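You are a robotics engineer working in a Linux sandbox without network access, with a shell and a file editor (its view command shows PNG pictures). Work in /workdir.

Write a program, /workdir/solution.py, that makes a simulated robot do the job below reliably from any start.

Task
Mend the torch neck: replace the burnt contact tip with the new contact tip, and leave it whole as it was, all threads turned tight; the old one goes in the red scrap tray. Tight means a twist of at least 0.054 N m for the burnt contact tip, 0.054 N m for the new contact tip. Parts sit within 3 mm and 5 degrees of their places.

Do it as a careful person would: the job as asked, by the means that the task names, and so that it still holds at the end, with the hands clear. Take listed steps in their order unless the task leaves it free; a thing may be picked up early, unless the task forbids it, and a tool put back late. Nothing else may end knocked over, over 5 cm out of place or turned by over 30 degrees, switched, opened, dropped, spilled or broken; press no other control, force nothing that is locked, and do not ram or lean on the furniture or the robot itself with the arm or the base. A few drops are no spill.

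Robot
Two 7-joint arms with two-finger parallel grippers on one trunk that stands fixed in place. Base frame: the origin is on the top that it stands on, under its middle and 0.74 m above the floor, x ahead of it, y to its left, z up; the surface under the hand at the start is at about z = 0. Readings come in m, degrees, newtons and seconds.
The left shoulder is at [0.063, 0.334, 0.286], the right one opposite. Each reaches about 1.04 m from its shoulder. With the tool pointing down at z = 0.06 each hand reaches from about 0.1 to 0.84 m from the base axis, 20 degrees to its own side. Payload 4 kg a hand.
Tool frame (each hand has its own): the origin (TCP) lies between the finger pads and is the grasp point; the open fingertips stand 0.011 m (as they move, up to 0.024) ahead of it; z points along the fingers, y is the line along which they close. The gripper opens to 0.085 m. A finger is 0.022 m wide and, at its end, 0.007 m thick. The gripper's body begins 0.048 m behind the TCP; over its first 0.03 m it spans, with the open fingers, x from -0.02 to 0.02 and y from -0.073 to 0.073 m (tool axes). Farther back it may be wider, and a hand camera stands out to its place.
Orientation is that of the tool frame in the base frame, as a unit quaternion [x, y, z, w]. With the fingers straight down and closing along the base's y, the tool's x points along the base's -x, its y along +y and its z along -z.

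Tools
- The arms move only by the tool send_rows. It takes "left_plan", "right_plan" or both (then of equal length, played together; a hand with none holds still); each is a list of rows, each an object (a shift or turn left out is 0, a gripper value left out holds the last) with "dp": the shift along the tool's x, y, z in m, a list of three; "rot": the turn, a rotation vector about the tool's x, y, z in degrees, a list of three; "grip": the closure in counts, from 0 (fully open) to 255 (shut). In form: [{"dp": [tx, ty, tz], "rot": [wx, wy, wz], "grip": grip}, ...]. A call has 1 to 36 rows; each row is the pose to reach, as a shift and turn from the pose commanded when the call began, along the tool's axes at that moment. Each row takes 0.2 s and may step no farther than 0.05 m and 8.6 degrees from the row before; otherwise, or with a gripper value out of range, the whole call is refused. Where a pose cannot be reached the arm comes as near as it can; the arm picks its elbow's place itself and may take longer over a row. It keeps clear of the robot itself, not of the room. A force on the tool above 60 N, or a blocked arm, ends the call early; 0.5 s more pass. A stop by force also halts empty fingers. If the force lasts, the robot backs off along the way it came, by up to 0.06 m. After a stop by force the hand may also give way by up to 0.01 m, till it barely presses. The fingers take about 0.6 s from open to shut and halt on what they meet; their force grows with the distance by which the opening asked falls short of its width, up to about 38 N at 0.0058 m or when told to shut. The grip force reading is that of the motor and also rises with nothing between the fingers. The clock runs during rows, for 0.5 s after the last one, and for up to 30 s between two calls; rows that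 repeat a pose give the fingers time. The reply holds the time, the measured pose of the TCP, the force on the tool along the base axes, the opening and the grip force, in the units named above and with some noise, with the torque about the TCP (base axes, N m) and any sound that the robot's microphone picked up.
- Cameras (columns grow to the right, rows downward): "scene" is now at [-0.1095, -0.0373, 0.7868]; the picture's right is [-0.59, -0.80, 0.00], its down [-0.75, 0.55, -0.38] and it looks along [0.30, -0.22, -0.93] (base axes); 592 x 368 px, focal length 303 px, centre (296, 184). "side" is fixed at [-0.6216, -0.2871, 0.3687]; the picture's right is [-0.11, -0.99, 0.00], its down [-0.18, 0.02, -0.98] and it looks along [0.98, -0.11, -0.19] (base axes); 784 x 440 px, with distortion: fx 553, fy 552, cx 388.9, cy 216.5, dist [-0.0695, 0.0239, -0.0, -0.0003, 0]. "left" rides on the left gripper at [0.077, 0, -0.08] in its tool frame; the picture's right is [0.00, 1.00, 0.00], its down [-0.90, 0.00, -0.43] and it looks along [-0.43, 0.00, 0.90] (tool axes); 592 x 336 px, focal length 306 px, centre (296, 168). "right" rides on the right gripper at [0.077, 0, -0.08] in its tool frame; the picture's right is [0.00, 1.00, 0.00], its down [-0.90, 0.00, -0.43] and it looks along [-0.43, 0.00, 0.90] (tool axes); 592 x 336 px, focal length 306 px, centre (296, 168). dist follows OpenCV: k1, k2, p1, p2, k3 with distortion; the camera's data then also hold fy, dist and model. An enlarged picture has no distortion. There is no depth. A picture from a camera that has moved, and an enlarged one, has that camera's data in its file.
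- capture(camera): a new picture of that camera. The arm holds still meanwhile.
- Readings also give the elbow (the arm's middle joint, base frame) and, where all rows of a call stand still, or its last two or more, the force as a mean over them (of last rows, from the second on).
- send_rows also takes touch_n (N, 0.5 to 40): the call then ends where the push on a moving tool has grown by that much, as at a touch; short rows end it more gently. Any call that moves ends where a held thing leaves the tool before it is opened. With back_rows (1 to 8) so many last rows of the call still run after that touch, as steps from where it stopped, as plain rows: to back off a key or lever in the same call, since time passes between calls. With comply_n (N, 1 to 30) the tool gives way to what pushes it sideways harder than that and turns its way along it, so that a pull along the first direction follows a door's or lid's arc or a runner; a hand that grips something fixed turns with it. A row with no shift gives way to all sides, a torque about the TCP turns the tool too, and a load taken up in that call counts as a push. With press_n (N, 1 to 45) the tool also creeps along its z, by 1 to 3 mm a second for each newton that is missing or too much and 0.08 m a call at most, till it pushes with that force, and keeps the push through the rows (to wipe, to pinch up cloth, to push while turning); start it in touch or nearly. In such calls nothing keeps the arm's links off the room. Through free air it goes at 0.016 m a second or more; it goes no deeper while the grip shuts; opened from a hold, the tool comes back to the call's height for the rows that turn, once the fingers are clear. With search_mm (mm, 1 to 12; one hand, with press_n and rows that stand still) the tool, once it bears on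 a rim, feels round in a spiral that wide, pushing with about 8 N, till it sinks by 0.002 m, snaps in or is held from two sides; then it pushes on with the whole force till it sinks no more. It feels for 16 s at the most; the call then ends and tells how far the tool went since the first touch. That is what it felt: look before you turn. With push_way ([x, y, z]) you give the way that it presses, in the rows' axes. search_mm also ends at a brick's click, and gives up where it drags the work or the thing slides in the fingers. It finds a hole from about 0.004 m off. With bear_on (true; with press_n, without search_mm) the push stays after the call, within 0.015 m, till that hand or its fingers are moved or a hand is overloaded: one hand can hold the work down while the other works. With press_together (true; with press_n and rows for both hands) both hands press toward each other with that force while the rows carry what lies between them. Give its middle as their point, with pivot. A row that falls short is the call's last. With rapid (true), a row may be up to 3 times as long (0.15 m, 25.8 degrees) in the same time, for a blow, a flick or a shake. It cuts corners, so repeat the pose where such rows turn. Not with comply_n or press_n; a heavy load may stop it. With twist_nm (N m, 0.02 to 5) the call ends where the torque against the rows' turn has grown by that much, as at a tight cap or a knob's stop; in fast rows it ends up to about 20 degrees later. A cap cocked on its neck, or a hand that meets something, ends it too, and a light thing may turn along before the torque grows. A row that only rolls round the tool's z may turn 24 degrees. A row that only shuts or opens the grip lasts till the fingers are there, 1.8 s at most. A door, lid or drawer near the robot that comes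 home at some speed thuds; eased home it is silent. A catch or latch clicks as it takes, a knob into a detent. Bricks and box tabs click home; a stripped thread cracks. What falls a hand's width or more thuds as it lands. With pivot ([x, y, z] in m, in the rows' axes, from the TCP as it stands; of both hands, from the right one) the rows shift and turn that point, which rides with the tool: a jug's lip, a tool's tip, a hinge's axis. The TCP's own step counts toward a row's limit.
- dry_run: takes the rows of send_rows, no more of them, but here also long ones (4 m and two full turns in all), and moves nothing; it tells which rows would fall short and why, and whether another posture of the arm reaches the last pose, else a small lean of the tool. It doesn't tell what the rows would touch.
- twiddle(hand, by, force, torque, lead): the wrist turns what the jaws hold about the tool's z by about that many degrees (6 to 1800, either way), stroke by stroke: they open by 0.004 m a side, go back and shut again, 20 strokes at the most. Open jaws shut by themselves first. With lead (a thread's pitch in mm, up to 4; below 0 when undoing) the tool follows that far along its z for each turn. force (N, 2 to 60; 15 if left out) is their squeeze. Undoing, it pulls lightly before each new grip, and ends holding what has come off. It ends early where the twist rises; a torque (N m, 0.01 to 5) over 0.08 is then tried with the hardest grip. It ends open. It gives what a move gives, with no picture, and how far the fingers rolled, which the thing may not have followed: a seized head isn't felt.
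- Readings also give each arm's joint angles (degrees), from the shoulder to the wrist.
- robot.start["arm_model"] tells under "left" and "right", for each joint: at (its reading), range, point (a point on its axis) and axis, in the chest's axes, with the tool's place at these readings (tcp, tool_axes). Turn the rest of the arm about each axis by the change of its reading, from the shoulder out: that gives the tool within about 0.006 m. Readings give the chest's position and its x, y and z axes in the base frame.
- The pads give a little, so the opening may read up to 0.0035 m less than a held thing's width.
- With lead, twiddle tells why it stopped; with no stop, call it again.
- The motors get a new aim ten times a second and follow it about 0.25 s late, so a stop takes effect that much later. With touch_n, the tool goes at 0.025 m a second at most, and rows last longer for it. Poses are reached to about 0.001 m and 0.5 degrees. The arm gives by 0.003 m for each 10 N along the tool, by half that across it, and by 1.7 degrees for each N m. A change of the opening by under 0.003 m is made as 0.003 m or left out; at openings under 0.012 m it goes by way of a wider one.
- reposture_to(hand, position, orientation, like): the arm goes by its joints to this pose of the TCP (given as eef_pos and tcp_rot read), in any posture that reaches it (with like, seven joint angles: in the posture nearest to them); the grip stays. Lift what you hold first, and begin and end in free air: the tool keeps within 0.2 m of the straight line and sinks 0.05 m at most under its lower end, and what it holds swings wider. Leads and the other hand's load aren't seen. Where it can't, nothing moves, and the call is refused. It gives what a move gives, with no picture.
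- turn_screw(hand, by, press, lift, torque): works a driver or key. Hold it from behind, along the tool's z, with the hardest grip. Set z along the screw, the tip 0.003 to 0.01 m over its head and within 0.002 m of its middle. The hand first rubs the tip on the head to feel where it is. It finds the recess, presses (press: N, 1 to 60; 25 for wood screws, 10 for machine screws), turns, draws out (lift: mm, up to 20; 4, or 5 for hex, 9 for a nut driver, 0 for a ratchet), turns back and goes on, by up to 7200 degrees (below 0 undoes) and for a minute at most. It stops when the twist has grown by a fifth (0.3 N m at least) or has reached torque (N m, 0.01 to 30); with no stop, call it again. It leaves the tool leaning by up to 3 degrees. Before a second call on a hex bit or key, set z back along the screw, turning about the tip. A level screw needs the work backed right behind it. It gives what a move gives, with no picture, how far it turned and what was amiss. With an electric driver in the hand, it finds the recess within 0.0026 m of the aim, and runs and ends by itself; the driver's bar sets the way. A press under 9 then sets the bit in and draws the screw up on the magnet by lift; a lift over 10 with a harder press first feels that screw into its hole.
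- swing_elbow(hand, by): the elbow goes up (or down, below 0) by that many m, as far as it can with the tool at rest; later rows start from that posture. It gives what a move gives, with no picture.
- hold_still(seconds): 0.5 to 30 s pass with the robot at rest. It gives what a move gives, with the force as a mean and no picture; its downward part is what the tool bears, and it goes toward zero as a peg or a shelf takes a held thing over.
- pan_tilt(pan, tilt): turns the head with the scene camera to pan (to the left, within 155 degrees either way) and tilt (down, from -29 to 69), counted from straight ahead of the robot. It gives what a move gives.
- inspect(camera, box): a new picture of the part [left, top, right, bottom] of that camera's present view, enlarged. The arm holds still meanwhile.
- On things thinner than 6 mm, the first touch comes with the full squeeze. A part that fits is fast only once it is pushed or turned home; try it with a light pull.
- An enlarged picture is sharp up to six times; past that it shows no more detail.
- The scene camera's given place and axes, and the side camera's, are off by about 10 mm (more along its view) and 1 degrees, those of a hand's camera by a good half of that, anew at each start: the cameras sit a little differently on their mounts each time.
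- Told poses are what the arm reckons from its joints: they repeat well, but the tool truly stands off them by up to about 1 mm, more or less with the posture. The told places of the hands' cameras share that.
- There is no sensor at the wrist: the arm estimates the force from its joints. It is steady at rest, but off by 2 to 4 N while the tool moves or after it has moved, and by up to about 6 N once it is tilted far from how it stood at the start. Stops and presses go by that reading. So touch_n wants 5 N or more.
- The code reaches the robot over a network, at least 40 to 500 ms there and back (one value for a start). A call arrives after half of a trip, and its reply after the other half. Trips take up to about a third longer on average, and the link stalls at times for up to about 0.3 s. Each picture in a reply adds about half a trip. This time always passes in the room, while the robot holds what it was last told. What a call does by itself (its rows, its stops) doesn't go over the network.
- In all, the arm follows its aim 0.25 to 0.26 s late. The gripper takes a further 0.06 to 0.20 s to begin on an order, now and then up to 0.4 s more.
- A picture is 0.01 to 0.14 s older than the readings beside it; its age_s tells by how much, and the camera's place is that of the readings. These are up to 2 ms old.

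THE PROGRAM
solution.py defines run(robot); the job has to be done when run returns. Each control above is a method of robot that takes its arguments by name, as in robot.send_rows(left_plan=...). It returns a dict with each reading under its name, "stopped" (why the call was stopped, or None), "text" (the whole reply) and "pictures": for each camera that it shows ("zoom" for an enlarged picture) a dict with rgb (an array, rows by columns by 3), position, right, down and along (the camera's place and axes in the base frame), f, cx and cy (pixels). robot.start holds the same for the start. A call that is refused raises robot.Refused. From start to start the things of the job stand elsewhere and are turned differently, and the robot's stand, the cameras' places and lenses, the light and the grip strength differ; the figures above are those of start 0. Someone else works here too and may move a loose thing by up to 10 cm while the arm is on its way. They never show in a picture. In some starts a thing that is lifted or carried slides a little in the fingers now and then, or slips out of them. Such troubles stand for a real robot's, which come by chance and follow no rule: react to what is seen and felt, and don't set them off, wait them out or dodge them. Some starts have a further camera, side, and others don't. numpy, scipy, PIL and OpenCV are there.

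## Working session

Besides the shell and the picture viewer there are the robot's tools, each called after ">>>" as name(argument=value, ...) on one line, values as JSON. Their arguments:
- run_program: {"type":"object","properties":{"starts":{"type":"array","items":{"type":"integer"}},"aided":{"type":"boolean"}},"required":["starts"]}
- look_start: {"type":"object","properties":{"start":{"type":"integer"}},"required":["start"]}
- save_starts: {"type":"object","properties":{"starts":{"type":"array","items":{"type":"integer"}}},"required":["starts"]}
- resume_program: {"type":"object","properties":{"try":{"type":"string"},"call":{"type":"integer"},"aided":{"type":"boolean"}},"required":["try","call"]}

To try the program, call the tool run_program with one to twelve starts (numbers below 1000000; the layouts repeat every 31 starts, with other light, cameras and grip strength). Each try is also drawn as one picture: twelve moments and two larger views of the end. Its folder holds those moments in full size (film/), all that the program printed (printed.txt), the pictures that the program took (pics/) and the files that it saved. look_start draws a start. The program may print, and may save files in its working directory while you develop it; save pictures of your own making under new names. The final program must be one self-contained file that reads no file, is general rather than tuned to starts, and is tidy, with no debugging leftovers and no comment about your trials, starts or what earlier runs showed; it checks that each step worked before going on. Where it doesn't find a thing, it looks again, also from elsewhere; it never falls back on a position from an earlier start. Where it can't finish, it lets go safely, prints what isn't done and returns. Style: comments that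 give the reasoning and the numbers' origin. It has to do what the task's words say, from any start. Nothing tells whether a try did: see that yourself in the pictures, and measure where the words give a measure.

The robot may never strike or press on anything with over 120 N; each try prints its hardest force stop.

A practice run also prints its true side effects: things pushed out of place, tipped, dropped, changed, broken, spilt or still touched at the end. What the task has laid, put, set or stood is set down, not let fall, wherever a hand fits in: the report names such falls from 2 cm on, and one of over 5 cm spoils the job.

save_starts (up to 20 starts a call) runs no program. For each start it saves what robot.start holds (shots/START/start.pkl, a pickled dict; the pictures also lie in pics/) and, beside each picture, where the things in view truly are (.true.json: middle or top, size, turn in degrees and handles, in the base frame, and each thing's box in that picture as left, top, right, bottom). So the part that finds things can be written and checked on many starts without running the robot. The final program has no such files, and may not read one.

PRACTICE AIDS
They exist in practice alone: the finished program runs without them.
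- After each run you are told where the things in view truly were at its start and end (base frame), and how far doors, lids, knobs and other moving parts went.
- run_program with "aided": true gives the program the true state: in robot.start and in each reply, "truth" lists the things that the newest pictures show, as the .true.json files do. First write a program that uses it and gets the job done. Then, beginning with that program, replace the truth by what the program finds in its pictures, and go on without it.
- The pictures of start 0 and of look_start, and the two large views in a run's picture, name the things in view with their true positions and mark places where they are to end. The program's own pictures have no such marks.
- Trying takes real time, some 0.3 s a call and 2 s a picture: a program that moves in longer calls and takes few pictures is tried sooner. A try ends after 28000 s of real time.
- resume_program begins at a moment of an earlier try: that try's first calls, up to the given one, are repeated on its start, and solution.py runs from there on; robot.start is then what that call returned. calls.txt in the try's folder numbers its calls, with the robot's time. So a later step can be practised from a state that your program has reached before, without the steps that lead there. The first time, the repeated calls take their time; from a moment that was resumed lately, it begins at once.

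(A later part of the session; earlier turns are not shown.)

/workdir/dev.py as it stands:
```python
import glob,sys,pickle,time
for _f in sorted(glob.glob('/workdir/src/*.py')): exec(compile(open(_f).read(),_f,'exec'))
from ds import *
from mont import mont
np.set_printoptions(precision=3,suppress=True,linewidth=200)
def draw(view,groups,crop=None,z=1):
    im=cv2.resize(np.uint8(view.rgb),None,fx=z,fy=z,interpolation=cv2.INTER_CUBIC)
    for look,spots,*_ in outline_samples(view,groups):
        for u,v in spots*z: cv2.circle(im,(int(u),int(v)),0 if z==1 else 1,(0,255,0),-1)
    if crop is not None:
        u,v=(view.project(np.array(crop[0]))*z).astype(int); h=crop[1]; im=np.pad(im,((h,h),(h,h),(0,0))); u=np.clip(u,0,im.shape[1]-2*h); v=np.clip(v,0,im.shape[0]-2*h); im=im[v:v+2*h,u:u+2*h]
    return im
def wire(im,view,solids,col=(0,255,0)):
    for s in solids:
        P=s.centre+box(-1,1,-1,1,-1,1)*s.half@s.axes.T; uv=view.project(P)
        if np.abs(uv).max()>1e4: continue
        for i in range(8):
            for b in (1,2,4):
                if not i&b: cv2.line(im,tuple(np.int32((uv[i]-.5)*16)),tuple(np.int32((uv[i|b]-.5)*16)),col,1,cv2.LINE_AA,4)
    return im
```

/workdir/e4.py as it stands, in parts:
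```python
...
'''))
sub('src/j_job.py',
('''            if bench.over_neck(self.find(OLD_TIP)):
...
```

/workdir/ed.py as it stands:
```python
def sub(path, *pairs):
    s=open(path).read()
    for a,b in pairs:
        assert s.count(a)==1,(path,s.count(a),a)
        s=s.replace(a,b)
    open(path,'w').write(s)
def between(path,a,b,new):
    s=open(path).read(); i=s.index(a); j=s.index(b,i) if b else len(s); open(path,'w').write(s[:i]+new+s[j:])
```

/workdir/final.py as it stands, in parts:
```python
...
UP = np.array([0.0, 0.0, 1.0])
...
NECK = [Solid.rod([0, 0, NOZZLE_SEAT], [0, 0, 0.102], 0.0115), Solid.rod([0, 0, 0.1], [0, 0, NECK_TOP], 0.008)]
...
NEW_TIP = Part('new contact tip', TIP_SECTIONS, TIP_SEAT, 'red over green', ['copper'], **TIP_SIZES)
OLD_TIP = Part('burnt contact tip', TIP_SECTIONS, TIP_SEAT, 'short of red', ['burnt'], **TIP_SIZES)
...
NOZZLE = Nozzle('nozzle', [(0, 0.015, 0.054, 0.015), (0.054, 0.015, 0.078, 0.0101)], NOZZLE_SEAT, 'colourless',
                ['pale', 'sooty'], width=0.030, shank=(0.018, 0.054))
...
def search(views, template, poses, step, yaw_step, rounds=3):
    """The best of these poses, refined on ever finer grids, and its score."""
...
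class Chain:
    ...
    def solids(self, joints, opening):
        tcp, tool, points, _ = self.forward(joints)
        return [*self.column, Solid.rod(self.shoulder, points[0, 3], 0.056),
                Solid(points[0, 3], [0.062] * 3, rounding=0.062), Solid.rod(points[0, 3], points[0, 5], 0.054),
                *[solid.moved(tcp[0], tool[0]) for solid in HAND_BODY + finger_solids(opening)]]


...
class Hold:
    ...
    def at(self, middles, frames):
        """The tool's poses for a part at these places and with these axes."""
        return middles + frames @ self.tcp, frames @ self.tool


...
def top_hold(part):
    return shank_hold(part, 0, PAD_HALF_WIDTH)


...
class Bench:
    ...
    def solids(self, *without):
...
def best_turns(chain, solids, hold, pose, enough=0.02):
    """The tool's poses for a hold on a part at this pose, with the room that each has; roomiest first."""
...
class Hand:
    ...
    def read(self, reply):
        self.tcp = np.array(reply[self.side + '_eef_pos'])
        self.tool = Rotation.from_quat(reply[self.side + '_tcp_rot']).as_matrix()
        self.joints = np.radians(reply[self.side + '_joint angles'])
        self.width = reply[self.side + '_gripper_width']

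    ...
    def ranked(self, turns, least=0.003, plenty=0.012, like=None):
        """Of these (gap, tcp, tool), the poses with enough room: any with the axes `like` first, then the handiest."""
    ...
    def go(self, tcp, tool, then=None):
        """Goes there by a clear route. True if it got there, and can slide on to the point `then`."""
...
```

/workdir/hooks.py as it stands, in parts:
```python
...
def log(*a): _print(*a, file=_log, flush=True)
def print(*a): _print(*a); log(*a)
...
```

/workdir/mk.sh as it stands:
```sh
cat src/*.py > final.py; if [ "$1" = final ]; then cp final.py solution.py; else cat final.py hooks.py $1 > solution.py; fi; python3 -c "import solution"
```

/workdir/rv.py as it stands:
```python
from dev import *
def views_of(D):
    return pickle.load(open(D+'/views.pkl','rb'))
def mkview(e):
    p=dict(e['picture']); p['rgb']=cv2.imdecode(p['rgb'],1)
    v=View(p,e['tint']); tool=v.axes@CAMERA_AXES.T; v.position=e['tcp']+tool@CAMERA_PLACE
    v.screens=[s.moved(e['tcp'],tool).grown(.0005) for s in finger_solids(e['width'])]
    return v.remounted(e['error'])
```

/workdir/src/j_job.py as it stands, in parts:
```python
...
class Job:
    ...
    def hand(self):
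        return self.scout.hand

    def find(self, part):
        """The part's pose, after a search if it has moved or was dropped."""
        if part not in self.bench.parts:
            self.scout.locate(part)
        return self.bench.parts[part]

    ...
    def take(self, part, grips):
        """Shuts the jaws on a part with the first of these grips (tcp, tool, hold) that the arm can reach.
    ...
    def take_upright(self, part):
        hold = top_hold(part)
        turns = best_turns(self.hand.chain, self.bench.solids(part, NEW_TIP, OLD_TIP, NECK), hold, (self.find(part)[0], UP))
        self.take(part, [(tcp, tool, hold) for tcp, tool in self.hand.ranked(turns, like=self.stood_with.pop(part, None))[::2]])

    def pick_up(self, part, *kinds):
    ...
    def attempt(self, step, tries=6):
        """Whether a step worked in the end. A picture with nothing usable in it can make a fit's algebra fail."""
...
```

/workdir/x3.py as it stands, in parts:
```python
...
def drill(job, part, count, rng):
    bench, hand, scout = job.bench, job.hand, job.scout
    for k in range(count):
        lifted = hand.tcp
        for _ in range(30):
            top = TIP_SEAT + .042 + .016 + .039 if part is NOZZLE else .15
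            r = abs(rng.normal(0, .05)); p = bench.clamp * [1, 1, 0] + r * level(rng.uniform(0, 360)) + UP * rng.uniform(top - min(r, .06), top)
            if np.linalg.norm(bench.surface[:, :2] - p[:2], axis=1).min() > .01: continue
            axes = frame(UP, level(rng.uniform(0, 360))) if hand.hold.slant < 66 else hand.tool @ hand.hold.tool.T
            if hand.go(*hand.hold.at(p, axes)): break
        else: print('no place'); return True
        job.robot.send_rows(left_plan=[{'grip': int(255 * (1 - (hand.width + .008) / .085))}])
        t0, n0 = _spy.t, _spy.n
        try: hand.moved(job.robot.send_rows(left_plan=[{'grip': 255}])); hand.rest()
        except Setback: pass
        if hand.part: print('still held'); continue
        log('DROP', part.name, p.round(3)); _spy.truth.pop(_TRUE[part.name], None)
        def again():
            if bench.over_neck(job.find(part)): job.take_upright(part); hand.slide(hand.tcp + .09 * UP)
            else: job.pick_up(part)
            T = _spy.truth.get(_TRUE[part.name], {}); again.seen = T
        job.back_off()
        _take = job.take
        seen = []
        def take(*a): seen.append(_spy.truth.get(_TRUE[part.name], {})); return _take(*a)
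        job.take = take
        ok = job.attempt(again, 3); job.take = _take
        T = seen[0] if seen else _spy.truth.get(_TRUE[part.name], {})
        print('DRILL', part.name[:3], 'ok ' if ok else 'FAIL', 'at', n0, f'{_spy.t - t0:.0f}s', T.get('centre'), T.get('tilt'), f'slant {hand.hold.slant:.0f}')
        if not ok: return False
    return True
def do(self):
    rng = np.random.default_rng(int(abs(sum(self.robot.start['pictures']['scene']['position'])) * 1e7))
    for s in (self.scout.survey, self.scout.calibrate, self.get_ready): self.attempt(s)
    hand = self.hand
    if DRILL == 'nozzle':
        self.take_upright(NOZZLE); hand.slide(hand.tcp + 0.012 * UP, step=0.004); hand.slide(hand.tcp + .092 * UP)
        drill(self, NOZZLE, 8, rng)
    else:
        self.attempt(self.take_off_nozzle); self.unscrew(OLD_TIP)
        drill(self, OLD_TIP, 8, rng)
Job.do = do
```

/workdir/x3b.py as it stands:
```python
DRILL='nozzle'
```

View /workdir/runs/043_start138/film.png

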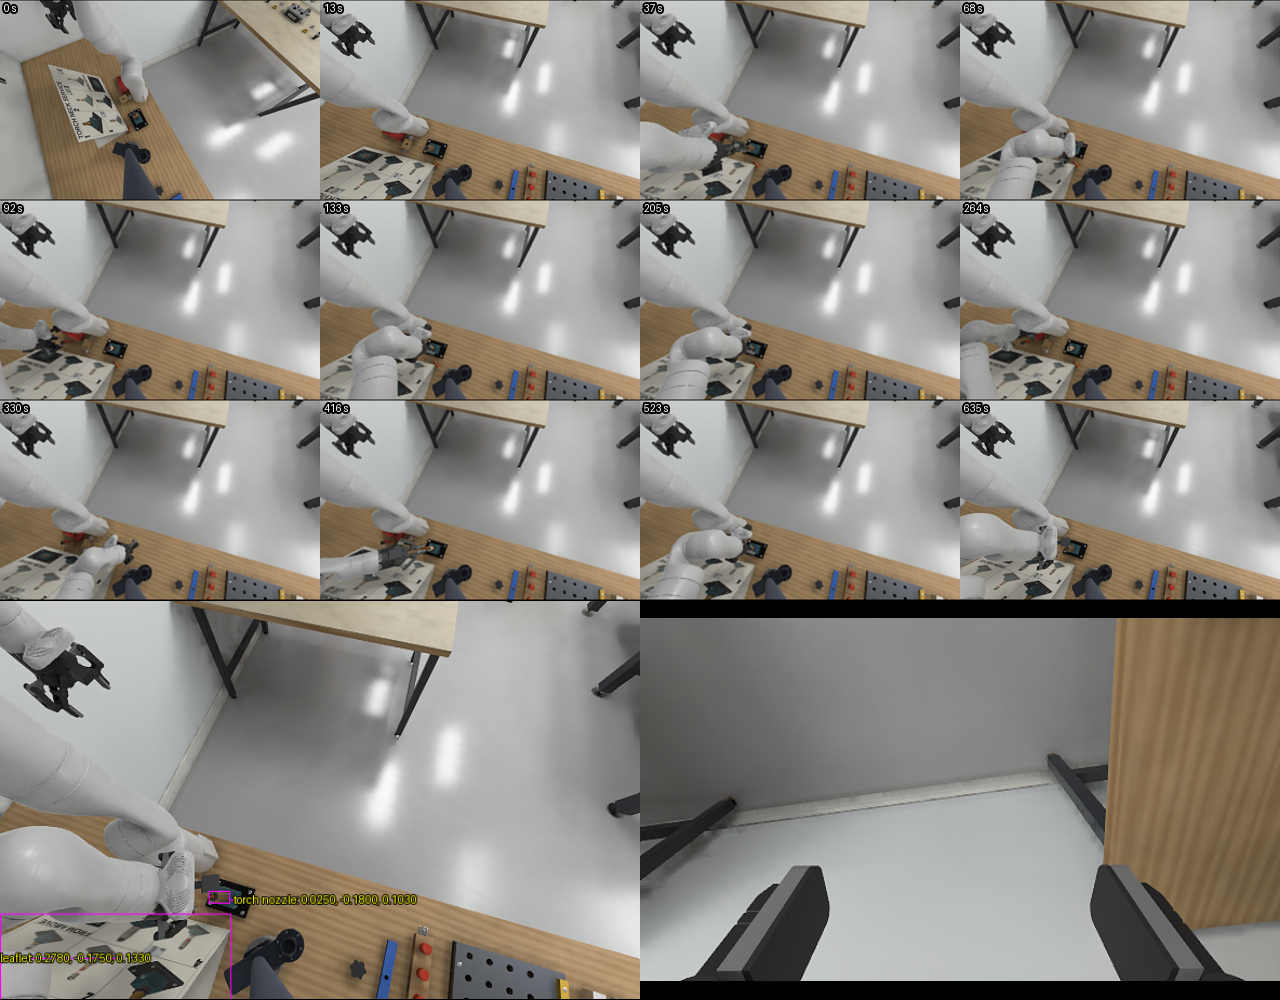

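```bash
cd /workdir && grep -n -B12 -A6 "Setback" runs/043_start147/log.txt | cut -c1-190; echo; sed -n '/> take_off_nozzle/,/> scrap_old/p' runs/043_start138/log.txt | cut -c1-150 | grep -v "^>"; sed -n '/> refit_nozzle/,$p' runs/043_start138/log.txt | cut -c1-170 | grep -v "^>" | head -24
```

```text
151-> pick_up new contact tip
152-> look_at
153-  [123] 332s repos 0  [ 0.0629 -0.1158  0.1167] [  12.7   12.7 -119.9] w 0.0259 F [1.5, -0.3, -1.3] q [ 81  40  -2  88 -10  66  43]
154-> look_again new contact tip
155-  [125] inspect left
156-   fit new co 1 [ 0.0317 -0.1047  0.0113] tilt 81.8 to -113 sup 0.94 moved [ 0.2 -0.1  0.2] TRUE [0.031, -0.105, 0.011] 81
157-   fit new co 2 [ 0.0315 -0.1045  0.0107] tilt 81.9 to -113 sup 0.93 moved [-0.2  0.2 -0.6] TRUE [0.031, -0.105, 0.011] 81
158-> take new contact tip
159-  [126] 338s repos 0  [ 0.0445 -0.1056  0.0723] [  -0.9   13.4 -115.9] w 0.0259 F [0.2, 0.1, -0.5] q [ 80  36  -3 107 -18  39  48]
160-> look_again new contact tip
161-  [129] inspect left
162-   fit new co 1 [ 0.0315 -0.1045  0.0107] tilt 81.9 to -113 sup 0.0 moved [0. 0. 0.] TRUE [0.072, -0.026, 0.008] 98
163:Setback: the new contact tip is no longer where it was
164-> back_off
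165-  [131] 342s send_ 1  [ 0.0444 -0.1056  0.0722] [  -1.1   13.  -115.9] w 0.0339 F [0.2, 0.8, -0.6] q [ 80  36  -3 108 -18  38  47]
166-> fit_new_tip
167-> locate new contact tip
168-> look_at
169-  [132] 345s repos 0  [ 0.0794 -0.0996  0.1197] [  -0.    18.  -150.1] w 0.0339 F [0.4, -0.6, -0.9] q [ 74  33  -2 103 -21  51  89]

< nozzle_spots 2.2 
  [36] 54s send_ 1  [ 0.0904 -0.1356  0.1274] [  12.8   12.9 -179.9] w 0.0445 F [0.3, 1.6, -1.1] q [ 79  42  -1  82 -10  71 105]
  [37] 55s repos 0  [ 0.091  -0.1359  0.1696] [ 12.2  10.8 177.5] w 0.0445 F [1.3, 0.5, -1.1] q [ 80  38  -1  80  -8  76 105]
  [38] 57s repos 0  [ 0.0445 -0.1561  0.2079] [  3.3   2.6 165.2] w 0.0445 F [0.9, 0.8, -1.5] q [ 88  31  -3  83  -1  69 104]
  [39] 58s repos 0  [ 0.0236 -0.1801  0.1874] [ -0.   -0.2 159.9] w 0.0445 F [0.9, 0.6, -2.9] q [ 92  33  -4  83   3  63 104]
  [42] inspect left
   fit nozzle 1 [ 0.0233 -0.1802  0.103 ] tilt 0.0 to 158 sup 0.92 moved [-0. -0.  0.] TRUE [0.025, -0.18, 0.103] 0
  [43] 61s send_ 5  [ 0.0226 -0.1802  0.1668] [ -0.   -0.1 160. ] w 0.0445 F [1.3, 0.4, -2.6] q [ 92  35  -3  85   2  60 104]
  [44] 68s send_ 30 {'touch_n': 8} [ 0.0239 -0.1799  0.1086] [ -0.   -0.1 160. ] w 0.0445 F [0.7, 0.6, -2.5] q [ 92  39  -4  89   3  52 104]
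  [45] 70s send_ 1  [ 0.0236 -0.18    0.1084] [ -0.1  -0.1 159.9] w 0.0296 F [-0.1, -0.7, -2.2] q [ 92  39  -4  89   3  52 104]
  [46] 71s send_ 3  [ 0.0236 -0.1803  0.1205] [ -0.   -0.1 159.9] w 0.0296 F [-0.7, 0.5, -4.3] q [ 92  38  -2  88   2  53 104] heard: pop
  [47] 72s send_ 5  [ 0.0242 -0.18    0.2123] [  0.1  -0.1 160. ] w 0.0296 F [2.6, 0.8, -2.8] q [ 91  32  -4  81   2  67 104]
  [48] 75s repos 0  [ 0.0937 -0.0928  0.2284] [ -6.8  -5.8 162.2] w 0.0296 F [0.4, 0.6, -4.2] q [ 87  16  -3 104   8  53 104]
  [49] 78s repos 0  [ 0.2777 -0.2654  0.2281] [  -5.8   -9.1 -174.8] w 0.0296 F [-0.9, 1.1, -1.8] q [ 74  42   1  60   7  70 100]
  [50] 80s repos 0  [ 0.2326 -0.3306  0.0846] [  -0.1    0.1 -170. ] w 0.0296 F [2.0, 2.5, -4.1] q [75 64 -2 40  2 76 94]
  [53] capture left
< is_bare 0.1 True
  [54] 83s send_ 1  [ 0.2335 -0.3294  0.0716] [  -0.     0.1 -170. ] w 0.0296 F [0.8, 0.3, -3.3] q [74 64 -2 41  2 74 94]
  [55] 87s send_ 17 {'touch_n': 6.0} [ 0.2336 -0.3306  0.0442] [  -0.     0.1 -170. ] w 0.0296 F [1.2, 0.2, -1.0] q [74 66 -2 42  2 71 94] stopped in 
  [57] 89s send_ 1  [ 0.2336 -0.3307  0.0442] [  -0.     0.1 -170. ] w 0.044 F [1.4, -0.4, -1.5] q [74 66 -2 42  2 71 94]
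  [58] 91s send_ 4  [ 0.2337 -0.3298  0.1189] [  -0.     0.1 -170. ] w 0.044 F [0.3, 0.3, -1.6] q [74 62 -3 37  3 80 94]
  [60] inspect left
   fit nozzle 1 [ 0.2329 -0.3306  0.0387] tilt 0.1 to 5 sup 0.89 moved [-0.7  0.1 -0.3] TRUE [0.234, -0.33, 0.039] 0
  [234] 580s send_ 1  [ 0.0235 -0.1799  0.1812] [   0.1    0.1 -179.9] w 0.044 F [0.9, 1.1, -2.1] q [93 34 -2 84  1 62 85]
< go 2.4 False
  [235] 585s repos 0  [ 0.1868 -0.1411  0.231 ] [  -2.6    5.3 -154.7] w 0.044 F [1.1, -0.2, -1.4] q [69 27 -3 85 -5 66 85]
  [236] 587s repos 0  [ 0.2411 -0.2408  0.2224] [   0.7   -1.2 -147.2] w 0.044 F [2.0, 0.8, -3.1] q [73 44 -1 57  2 80 74]
  [237] 589s repos 0  [ 0.2331 -0.3312  0.1224] [   0.1   -0.2 -140. ] w 0.044 F [1.0, 2.5, -3.2] q [75 62  0 36  0 81 65]
  [240] inspect left
   fit nozzle 1 [ 0.2332 -0.3308  0.0388] tilt 0.1 to 3 sup 0.79 moved [ 0.3 -0.3  0.1] TRUE [0.234, -0.33, 0.039] 0
  [241] 592s send_ 4  [ 0.233  -0.3312  0.104 ] [   0.1    0.3 -140. ] w 0.044 F [1.5, 1.3, -1.5] q [75 63  0 38  0 79 65]
  [242] 599s send_ 30 {'touch_n': 8} [ 0.233  -0.3299  0.0426] [   0.2    0.3 -140. ] w 0.044 F [1.4, 0.5, -3.2] q [75 67 -1 42  1 72 65]
  [243] 600s send_ 1  [ 0.2332 -0.3299  0.0428] [   0.2    0.3 -140. ] w 0.0291 F [1.7, 0.5, -2.4] q [75 67 -1 42  1 72 65]
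  [244] 602s send_ 1  [ 0.233  -0.3301  0.0575] [   0.2    0.3 -140. ] w 0.0291 F [0.1, 2.9, -3.0] q [75 66 -1 41  1 73 65]
< pick_up 3.6 
  [245] 606s repos 0  [ 0.231  -0.1849  0.3088] [   7.5   13.8 -139.4] w 0.0291 F [-0.3, 0.7, -3.3] q [ 66  44   0  42 -10 106  71]
  [246] 608s repos 0  [ 0.0678 -0.0844  0.3325] [ 16.2  -0.1 174.2] w 0.0291 F [0.6, 1.9, -3.9] q [ 87  27  -4  69   2 100  95]
  [247] 611s repos 0  [ 0.0238 -0.18    0.2119] [ -0.1  -0.1 160.1] w 0.0291 F [0.9, 2.6, -2.4] q [ 92  32  -3  81   2  67 104]
< go 2.0 True
  [249] 612s send_ 3  [ 0.0229 -0.1797  0.1984] [ -0.1   0.  160.1] w 0.0291 F [1.4, 0.8, -1.8] q [ 92  33  -3  82   2  65 104]
  [250] 620s send_ 36 {'touch_n': 8} [ 0.0233 -0.1801  0.1121] [  0.   -0.  160.1] w 0.0291 F [0.6, 3.4, 5.4] q [ 92  39  -3  89   2  52 104]
  [251] 625s send_ 20 {'touch_n': 25} [ 0.0239 -0.1805  0.0937] [ -0.1   0.1 160. ] w 0.0288 F [2.2, 10.3, 26.5] q [ 92  40  -4  90   3  50 104] heard: snap
  [252] 627s send_ 1  [ 0.024  -0.1804  0.0938] [  0.    0.1 160. ] w 0.0445 F [0.6, 1.3, -0.9] q [ 92  40  -4  90   3  50 104]
  [253] 628s send_ 4  [ 0.0233 -0.1805  0.1536] [ -0.1   0.1 160. ] w 0.0445 F [-1.1, 0.6, -3.8] q [ 91  36  -5  86   3  58 104]
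  [254] 630s repos 0  [ 0.0133 -0.1735  0.1886] [  0.2  -1.  157.2] w 0.0445 F [-0.8, 1.0, -3.6] q [ 92  33  -6  84   4  63 104]
  [255] 631s repos 0  [ 0.0109 -0.1793  0.1884] [  0.4   0.5 158.4] w 0.0445 F [0.4, 1.1, -3.4] q [ 94  34  -2  83   0  64 106]
  [256] 632s repos 0  [ 0.024  -0.1802  0.186 ] [  0.2   0.2 159.9] w 0.0445 F [-0.8, 1.0, -2.1] q [ 93  33  -2  83   1  63 106]
```

```bash
cd /workdir && python3 - <<'EOF'
from ed import *
sub('src/j_job.py',
('''        hold = top_hold(part)
        turns = best_turns(self.hand.chain, self.bench.solids(part, NEW_TIP, OLD_TIP, NECK), hold, (self.find(part)[0], UP))
        self.take(part, [(tcp, tool, hold) for tcp, tool in self.hand.ranked(turns, like=self.stood_with.pop(part, None))[::2]])
''','''        hand, hold, stood = self.hand, top_hold(part), self.stood_with.pop(part, None)
        turns = best_turns(hand.chain, self.bench.solids(part, NEW_TIP, OLD_TIP, NECK), hold, (self.find(part)[0], UP))
        self.take(part, [(tcp, tool, hold) for tcp, tool in hand.ranked(turns, like=stood)[::2]])
        if stood is not None:
            self.drawn_with[part] = self.drawn_with[part] @ stood.T @ hand.tool
'''))
s=open('x3.py').read()
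s=s.replace("            if hand.go(*hand.hold.at(p, axes)): break\n","            try:\n                if hand.go(*hand.hold.at(p, axes)): break\n            except Setback: print('natural slip'); break\n")
s=s.replace("drill(self, NOZZLE, 8, rng)","drill(self, NOZZLE, 5, rng)").replace("drill(self, OLD_TIP, 8, rng)","drill(self, OLD_TIP, 5, rng)").replace("job.attempt(again, 3)","job.attempt(again, 2)")
open('x3.py','w').write(s)
EOF
sh mk.sh "x3.py x3b.py"
```

```text
(no output)
```

>>> run_program(starts=[155,156,157,159,160,161], aided=true)

```text
start 155: the program ran to its end; ended at 526 s after 330 calls; force stops 0; side effects: tn nozzle is still touched; tn nozzle was dropped, not set down; picture: runs/044_start155/film.png
truly, at the start (base frame, m): new contact tip middle [0.113, -0.144, 0.008], turned -159.0 degrees; torch nozzle middle [0.025, -0.18, 0.103], turned -45.0 degrees; scrap top [0.205, -0.433, 0.004], turned -39.0 degrees; leaflet middle [0.355, -0.051, 0.133], turned -28.0 degrees; red scrap tray middle [0.205, -0.433, 0.013], turned -39.0 degrees
truly, at the end (base frame, m): new contact tip middle [0.113, -0.144, 0.008], turned -159.0 degrees; torch nozzle middle [0.033, -0.064, 0.042], turned 142.0 degrees; scrap top [0.205, -0.433, 0.004], turned -39.0 degrees; star knob middle [-0.194, 0.138, 0.016], turned -45.0 degrees; leaflet middle [0.355, -0.051, 0.133], turned -28.0 degrees; clamp bar middle [-0.248, 0.191, 0.007], turned -47.0 degrees; red scrap tray middle [0.205, -0.433, 0.013], turned -39.0 degrees
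DRILL noz ok  at 78 25s [0.024, -0.182, 0.115] 2 slant 0
DRILL noz ok  at 99 42s [0.07, -0.1, 0.015] 90 slant 91
DRILL noz ok  at 131 164s [0.217, -0.254, 0.015] 90 slant 91
![227] stopped (left hand): the held thing left the tool; the commanded pose is now the measured one
natural slip
DRILL noz ok  at 229 38s [0.198, -0.214, 0.015] 90 slant 90
![255] heard: thud stopped (left hand): the held thing left the tool; the commanded pose is now the measured one
natural slip
DRILL noz ok  at 257 115s [0.035, -0.068, 0.015] 90 slant 106
END 526.0 s 330 calls 0 refused; cpu 52 | leaf [-9. -0.] -0.6 tray None holder [1. 1.] rise noz 14.0

start 156: the program ran to its end; ended at 367 s after 233 calls; force stops 0; side effects: tn nozzle is still touched; tn nozzle was dropped, not set down; picture: runs/044_start156/film.png
truly, at the start (base frame, m): new contact tip middle [0.017, -0.12, 0.008], turned -90.0 degrees; torch nozzle middle [0.11, -0.155, 0.103], turned 90.0 degrees; scrap top [0.018, 0.151, 0.004], turned 108.0 degrees
truly, at the end (base frame, m): gas diffuser middle [0.11, -0.155, 0.091], turned 90.0 degrees; new contact tip middle [-0.095, -0.084, 0.008], turned 15.0 degrees; torch nozzle middle [0.103, -0.066, 0.043], turned 79.0 degrees; burnt contact tip middle [0.11, -0.155, 0.119], turned 90.0 degrees; scrap top [0.018, 0.151, 0.004], turned 108.0 degrees; red scrap tray middle [0.018, 0.151, 0.013], turned 108.0 degrees; leaflet middle [-0.195, -0.117, 0.133], turned 100.0 degrees; clamp bar middle [0.04, -0.61, 0.007], turned 88.0 degrees; star knob middle [0.04, -0.535, 0.016], turned 90.0 degrees
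![47] heard: thud
DRILL noz ok  at 47 33s [0.175, -0.264, 0.015] 90 slant 90
![75] heard: thud
DRILL noz ok  at 75 38s [-0.034, -0.18, 0.015] 90 slant 79
DRILL noz ok  at 105 52s [-0.031, -0.191, 0.015] 90 slant 91
Setback: the nozzle is no longer where it was
DRILL noz ok  at 142 100s [0.017, -0.093, 0.015] 90 slant 99
![205] heard: thud, thud
DRILL noz ok  at 205 42s [0.099, -0.066, 0.015] 90 slant 81
END 366.6 s 233 calls 0 refused; cpu 24 | leaf [14. -6.] -3.9 tray [-3.  8.] holder [-0. -1.] rise noz None

start 157: the program ran to its end; ended at 658 s after 424 calls; force stops 0; side effects: none; picture: runs/044_start157/film.png
truly, at the start (base frame, m): new contact tip middle [0.075, -0.241, 0.008], turned -145.0 degrees; torch nozzle middle [0.025, -0.18, 0.103], turned -45.0 degrees; scrap top [0.311, -0.32, 0.004], turned -45.0 degrees; leaflet middle [0.32, 0.0, 0.133], turned -29.0 degrees; red scrap tray middle [0.311, -0.32, 0.013], turned -45.0 degrees
truly, at the end (base frame, m): new contact tip middle [0.075, -0.241, 0.008], turned -145.0 degrees; torch nozzle middle [0.027, -0.177, 0.115], turned 38.0 degrees; scrap top [0.311, -0.32, 0.004], turned -45.0 degrees; red scrap tray middle [0.311, -0.32, 0.013], turned -45.0 degrees; leaflet middle [0.32, 0.0, 0.133], turned -29.0 degrees
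Setback: didn't find the nozzle
Setback: didn't find the nozzle
DRILL noz FAIL at 54 572s [0.027, -0.177, 0.115] 6 slant 0
END 657.8 s 424 calls 0 refused; cpu 85 | leaf [-3. -3.] -0.6 tray [-1. -2.] holder [-1. -1.] rise noz None rise noz None

start 159: the program ran to its end; ended at 658 s after 352 calls; force stops 0; side effects: none; picture: runs/044_start159/film.png
truly, at the start (base frame, m): new contact tip middle [0.189, -0.073, 0.008], turned -179.0 degrees; torch nozzle middle [0.11, -0.155, 0.103], turned 90.0 degrees; scrap top [0.047, 0.183, 0.004], turned 89.0 degrees
truly, at the end (base frame, m): new contact tip middle [0.189, -0.073, 0.008], turned -179.0 degrees; torch nozzle middle [0.111, -0.152, 0.115], turned 137.0 degrees; scrap top [0.047, 0.183, 0.004], turned 89.0 degrees; leaflet middle [-0.176, -0.068, 0.133], turned 90.0 degrees; red scrap tray middle [0.047, 0.183, 0.013], turned 89.0 degrees; clamp bar middle [0.04, -0.61, 0.007], turned 88.0 degrees; star knob middle [0.04, -0.535, 0.016], turned 90.0 degrees
Setback: didn't find the nozzle
Setback: didn't find the nozzle
DRILL noz FAIL at 45 567s [0.111, -0.152, 0.115] 6 slant 0
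END 657.6 s 352 calls 0 refused; cpu 43 | leaf [ 5. -1.] -1.2 tray [ 2. -3.] holder [ 2. -1.] rise noz None rise noz None

start 160: the program ran to its end; ended at 788 s after 469 calls; force stops 0; side effects: none; picture: runs/044_start160/film.png
truly, at the start (base frame, m): new contact tip middle [0.037, -0.08, 0.008], turned 124.0 degrees; torch nozzle middle [0.025, -0.18, 0.103], turned -45.0 degrees; scrap top [0.255, -0.395, 0.004], turned -31.0 degrees; leaflet middle [0.419, -0.125, 0.133], turned -27.0 degrees; red scrap tray middle [0.255, -0.395, 0.013], turned -31.0 degrees
truly, at the end (base frame, m): new contact tip middle [0.037, -0.08, 0.008], turned 124.0 degrees; torch nozzle middle [0.028, -0.182, 0.115], turned -60.0 degrees; scrap top [0.255, -0.395, 0.004], turned -31.0 degrees; red scrap tray middle [0.255, -0.395, 0.013], turned -31.0 degrees; leaflet middle [0.419, -0.125, 0.133], turned -27.0 degrees
Setback: didn't find the nozzle
Setback: didn't find the nozzle
DRILL noz FAIL at 47 711s [0.028, -0.182, 0.115] 5 slant 0
END 787.2 s 469 calls 0 refused; cpu 107 | leaf [ 7. -3.] 0.4 tray [ 9. -4.] holder [-1. -0.] rise noz None rise noz None

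start 161: the program ran to its end; ended at 161 s after 109 calls; force stops 0; side effects: none; picture: runs/044_start161/film.png
truly, at the start (base frame, m): new contact tip middle [0.204, -0.048, 0.008], turned -88.0 degrees; torch nozzle middle [0.11, -0.155, 0.103], turned 90.0 degrees; scrap top [0.062, 0.141, 0.004], turned 96.0 degrees
truly, at the end (base frame, m): new contact tip middle [0.204, -0.048, 0.008], turned -88.0 degrees; torch nozzle middle [0.096, -0.036, 0.015], turned 93.0 degrees; burnt contact tip middle [0.11, -0.155, 0.119], turned 90.0 degrees; scrap top [0.062, 0.141, 0.004], turned 96.0 degrees; red scrap tray middle [0.062, 0.141, 0.013], turned 96.0 degrees; clamp bar middle [0.04, -0.61, 0.007], turned 88.0 degrees; star knob middle [0.04, -0.535, 0.016], turned 90.0 degrees; leaflet middle [-0.232, 0.097, 0.133], turned 108.0 degrees
![47] heard: thud
Setback: the nozzle is no longer where it was
Setback: the nozzle is no longer where it was
DRILL noz FAIL at 47 84s [0.096, -0.036, 0.015] 90 slant 0
END 161.0 s 109 calls 0 refused; cpu 12 | leaf [20. 14.] -1.1 tray [3. 7.] holder [ 3. -1.]
```

```bash
cd /workdir && sed -n '/DROP/,$p' runs/044_start161/log.txt | grep -E "fit|Setback|>|inspect" | awk '!/fit/ || ++n<40' | cut -c1-150 | tail -32; sed -n '/DROP/,$p' runs/044_start157/log.txt | head -14 | cut -c1-150;  cat > t42.py <<'EOF'
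from rv import *
import re
ims=[]
for s in (155,157,159,160):
    D=f'runs/044_start{s}'; L=open(D+'/log.txt').read(); n=int(re.search(r'rise_on_neck nozzle.*?\[(\d+)\] inspect',L,re.S).group(1))
    ims.append(np.uint8(mkview([e for e in views_of(D) if e['n']==n][0]).rgb))
V=[e for e in views_of('runs/044_start161') if e['n']>50 and e['picture']['f']>330]
print([e['n'] for e in V])
ims+=[np.uint8(mkview(e).rgb) for e in V][:8]; ims=[cv2.resize(i,(400,227)) for i in ims]; ims+=[ims[0]*0]*(12-len(ims))
cv2.imwrite('o.png',np.vstack([np.hstack(ims[i:i+3]) for i in range(0,12,3)])[...,::-1])
EOF
python3 t42.py
```

```text
  [85] inspect scene
> look_at
> look_at
> look_at
  [93] inspect left
   fit nozzle 1 [ 0.1844 -0.166   0.015 ] tilt 90.0 to 27 sup 0.0 moved [-0.4 -0.5  0. ] TRUE [0.096, -0.036, 0.015] 90
   fit nozzle 1 [ 0.1805 -0.1676  0.0176] tilt 101.0 to 26 sup 0.0 moved [-0.7 -0.3  0. ] TRUE [0.096, -0.036, 0.015] 90
   fit nozzle 1 [ 0.1844 -0.166   0.015 ] tilt 90.0 to 27 sup 0.0 moved [-0.4 -0.5  0. ] TRUE [0.096, -0.036, 0.015] 90
   fit nozzle 1 [ 0.1884 -0.1638  0.015 ] tilt 90.0 to 26 sup 0.0 moved [0. 0. 0.] TRUE [0.096, -0.036, 0.015] 90
   fit nozzle 1 [ 0.1809 -0.166   0.018 ] tilt 86.0 to -156 sup 0.0 moved [-0.3  1.3 -0. ] TRUE [0.096, -0.036, 0.015] 90
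   fit nozzle 1 [ 0.1848 -0.1655  0.015 ] tilt 90.0 to -154 sup 0.0 moved [0. 0. 0.] TRUE [0.096, -0.036, 0.015] 90
   fit nozzle 1 [ 0.1884 -0.1638  0.015 ] tilt 90.0 to -154 sup 0.0 moved [0. 0. 0.] TRUE [0.096, -0.036, 0.015] 90
> look_at
  [100] inspect left
   fit nozzle 1 [ 0.0965 -0.0364  0.015 ] tilt 90.0 to 3 sup 0.75 moved [ 0. -0. -0.] TRUE [0.096, -0.036, 0.015] 90
   fit nozzle 1 [ 0.0965 -0.0364  0.015 ] tilt 90.0 to 3 sup 0.75 moved [ 3.9  0.2 -0. ] TRUE [0.096, -0.036, 0.015] 90
   fit nozzle 1 [ 0.0965 -0.0364  0.015 ] tilt 90.0 to 3 sup 0.75 moved [ 0. -0. -0.] TRUE [0.096, -0.036, 0.015] 90
   fit nozzle 1 [ 0.0966 -0.0364  0.015 ] tilt 90.0 to 3 sup 0.75 moved [-3.9 -0.2 -0. ] TRUE [0.096, -0.036, 0.015] 90
   fit nozzle 1 [ 0.0955 -0.0366  0.015 ] tilt 90.0 to -177 sup 0.42 moved [ 3. -0.  0.] TRUE [0.096, -0.036, 0.015] 90
   fit nozzle 1 [ 0.0957 -0.0366  0.015 ] tilt 90.0 to -177 sup 0.39 moved [-0.8 -0.2 -0. ] TRUE [0.096, -0.036, 0.015] 90
   fit nozzle 1 [ 0.0959 -0.0366  0.015 ] tilt 90.0 to -177 sup 0.37 moved [-4.6 -0.4 -0. ] TRUE [0.096, -0.036, 0.015] 90
> pick_up nozzle
> look_at
> look_again nozzle
  [103] inspect left
   fit nozzle 1 [ 0.096  -0.0351  0.015 ] tilt 90.0 to 2 sup 0.9 moved [-0.5  1.3  0. ] TRUE [0.096, -0.036, 0.015] 90
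   fit nozzle 2 [ 0.0963 -0.0355  0.015 ] tilt 90.0 to 2 sup 0.69 moved [ 0.3 -0.3  0. ] TRUE [0.096, -0.036, 0.015] 90
> take nozzle
> look_again nozzle
  [109] inspect left
   fit nozzle 1 [ 0.0955 -0.0342  0.015 ] tilt 90.0 to 0 sup 0.34 moved [-0.8  1.3 -0. ] TRUE [0.096, -0.036, 0.015] 90
Setback: the nozzle is no longer where it was
DROP nozzle [ 0.029 -0.181  0.192]
> back_off
  [58] 90s send_ 1  [ 0.0292 -0.1805  0.1973] [ 0.   0.2 85.1] w 0.026 F [-1.5, 0.3, 0.7] q [ 75  36 -31  82  19  67 166]
> locate nozzle
> rise_on_neck nozzle
  [59] 91s send_ 1  [ 0.0292 -0.1805  0.1973] [ 0.   0.2 85.1] w 0.0439 F [-1.6, 0.2, 0.7] q [ 75  36 -31  82  19  67 166]
  [60] 93s repos 0  [ 0.0512 -0.1826  0.2185] [-0.2 -3.9 88.7] w 0.0439 F [-1.5, 1.4, -1.1] q [ 80  34 -23  80  17  70 166]
  [61] 94s repos 0  [ 0.0183 -0.1851  0.2184] [ 1.  -0.7 98. ] w 0.0439 F [-0.8, -0.2, -0.7] q [ 92  33  -6  78   4  70 164]
  [62] 95s repos 0  [ 0.0246 -0.1813  0.2065] [ 0.  -0.  99.8] w 0.0439 F [-3.4, -2.1, 0.6] q [ 93  32  -1  81   0  66 166]
  [64] inspect left
   fit nozzle 1 [ 0.0245 -0.1812  0.1049] tilt 0.0 to -31 sup 0.05 moved [ 0.1 -0.   1.9] TRUE [0.027, -0.177, 0.115] 6
   fit nozzle 1 [ 0.0244 -0.1811  0.1081] tilt 0.0 to 91 sup 0.11 moved [ 0.   0.  -0.9] TRUE [0.027, -0.177, 0.115] 6
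   fit nozzle 1 [ 0.0245 -0.1812  0.1147] tilt 0.0 to 3 sup 0.04 moved [ 0.1  0.  -0.3] TRUE [0.027, -0.177, 0.115] 6
   fit nozzle 1 [ 0.0244 -0.1812  0.1191] tilt 0.0 to 142 sup 0.04 moved [-0.   0.  -1.9] TRUE [0.027, -0.177, 0.115] 6
[63, 68, 77, 82, 93, 100, 103, 109]
```

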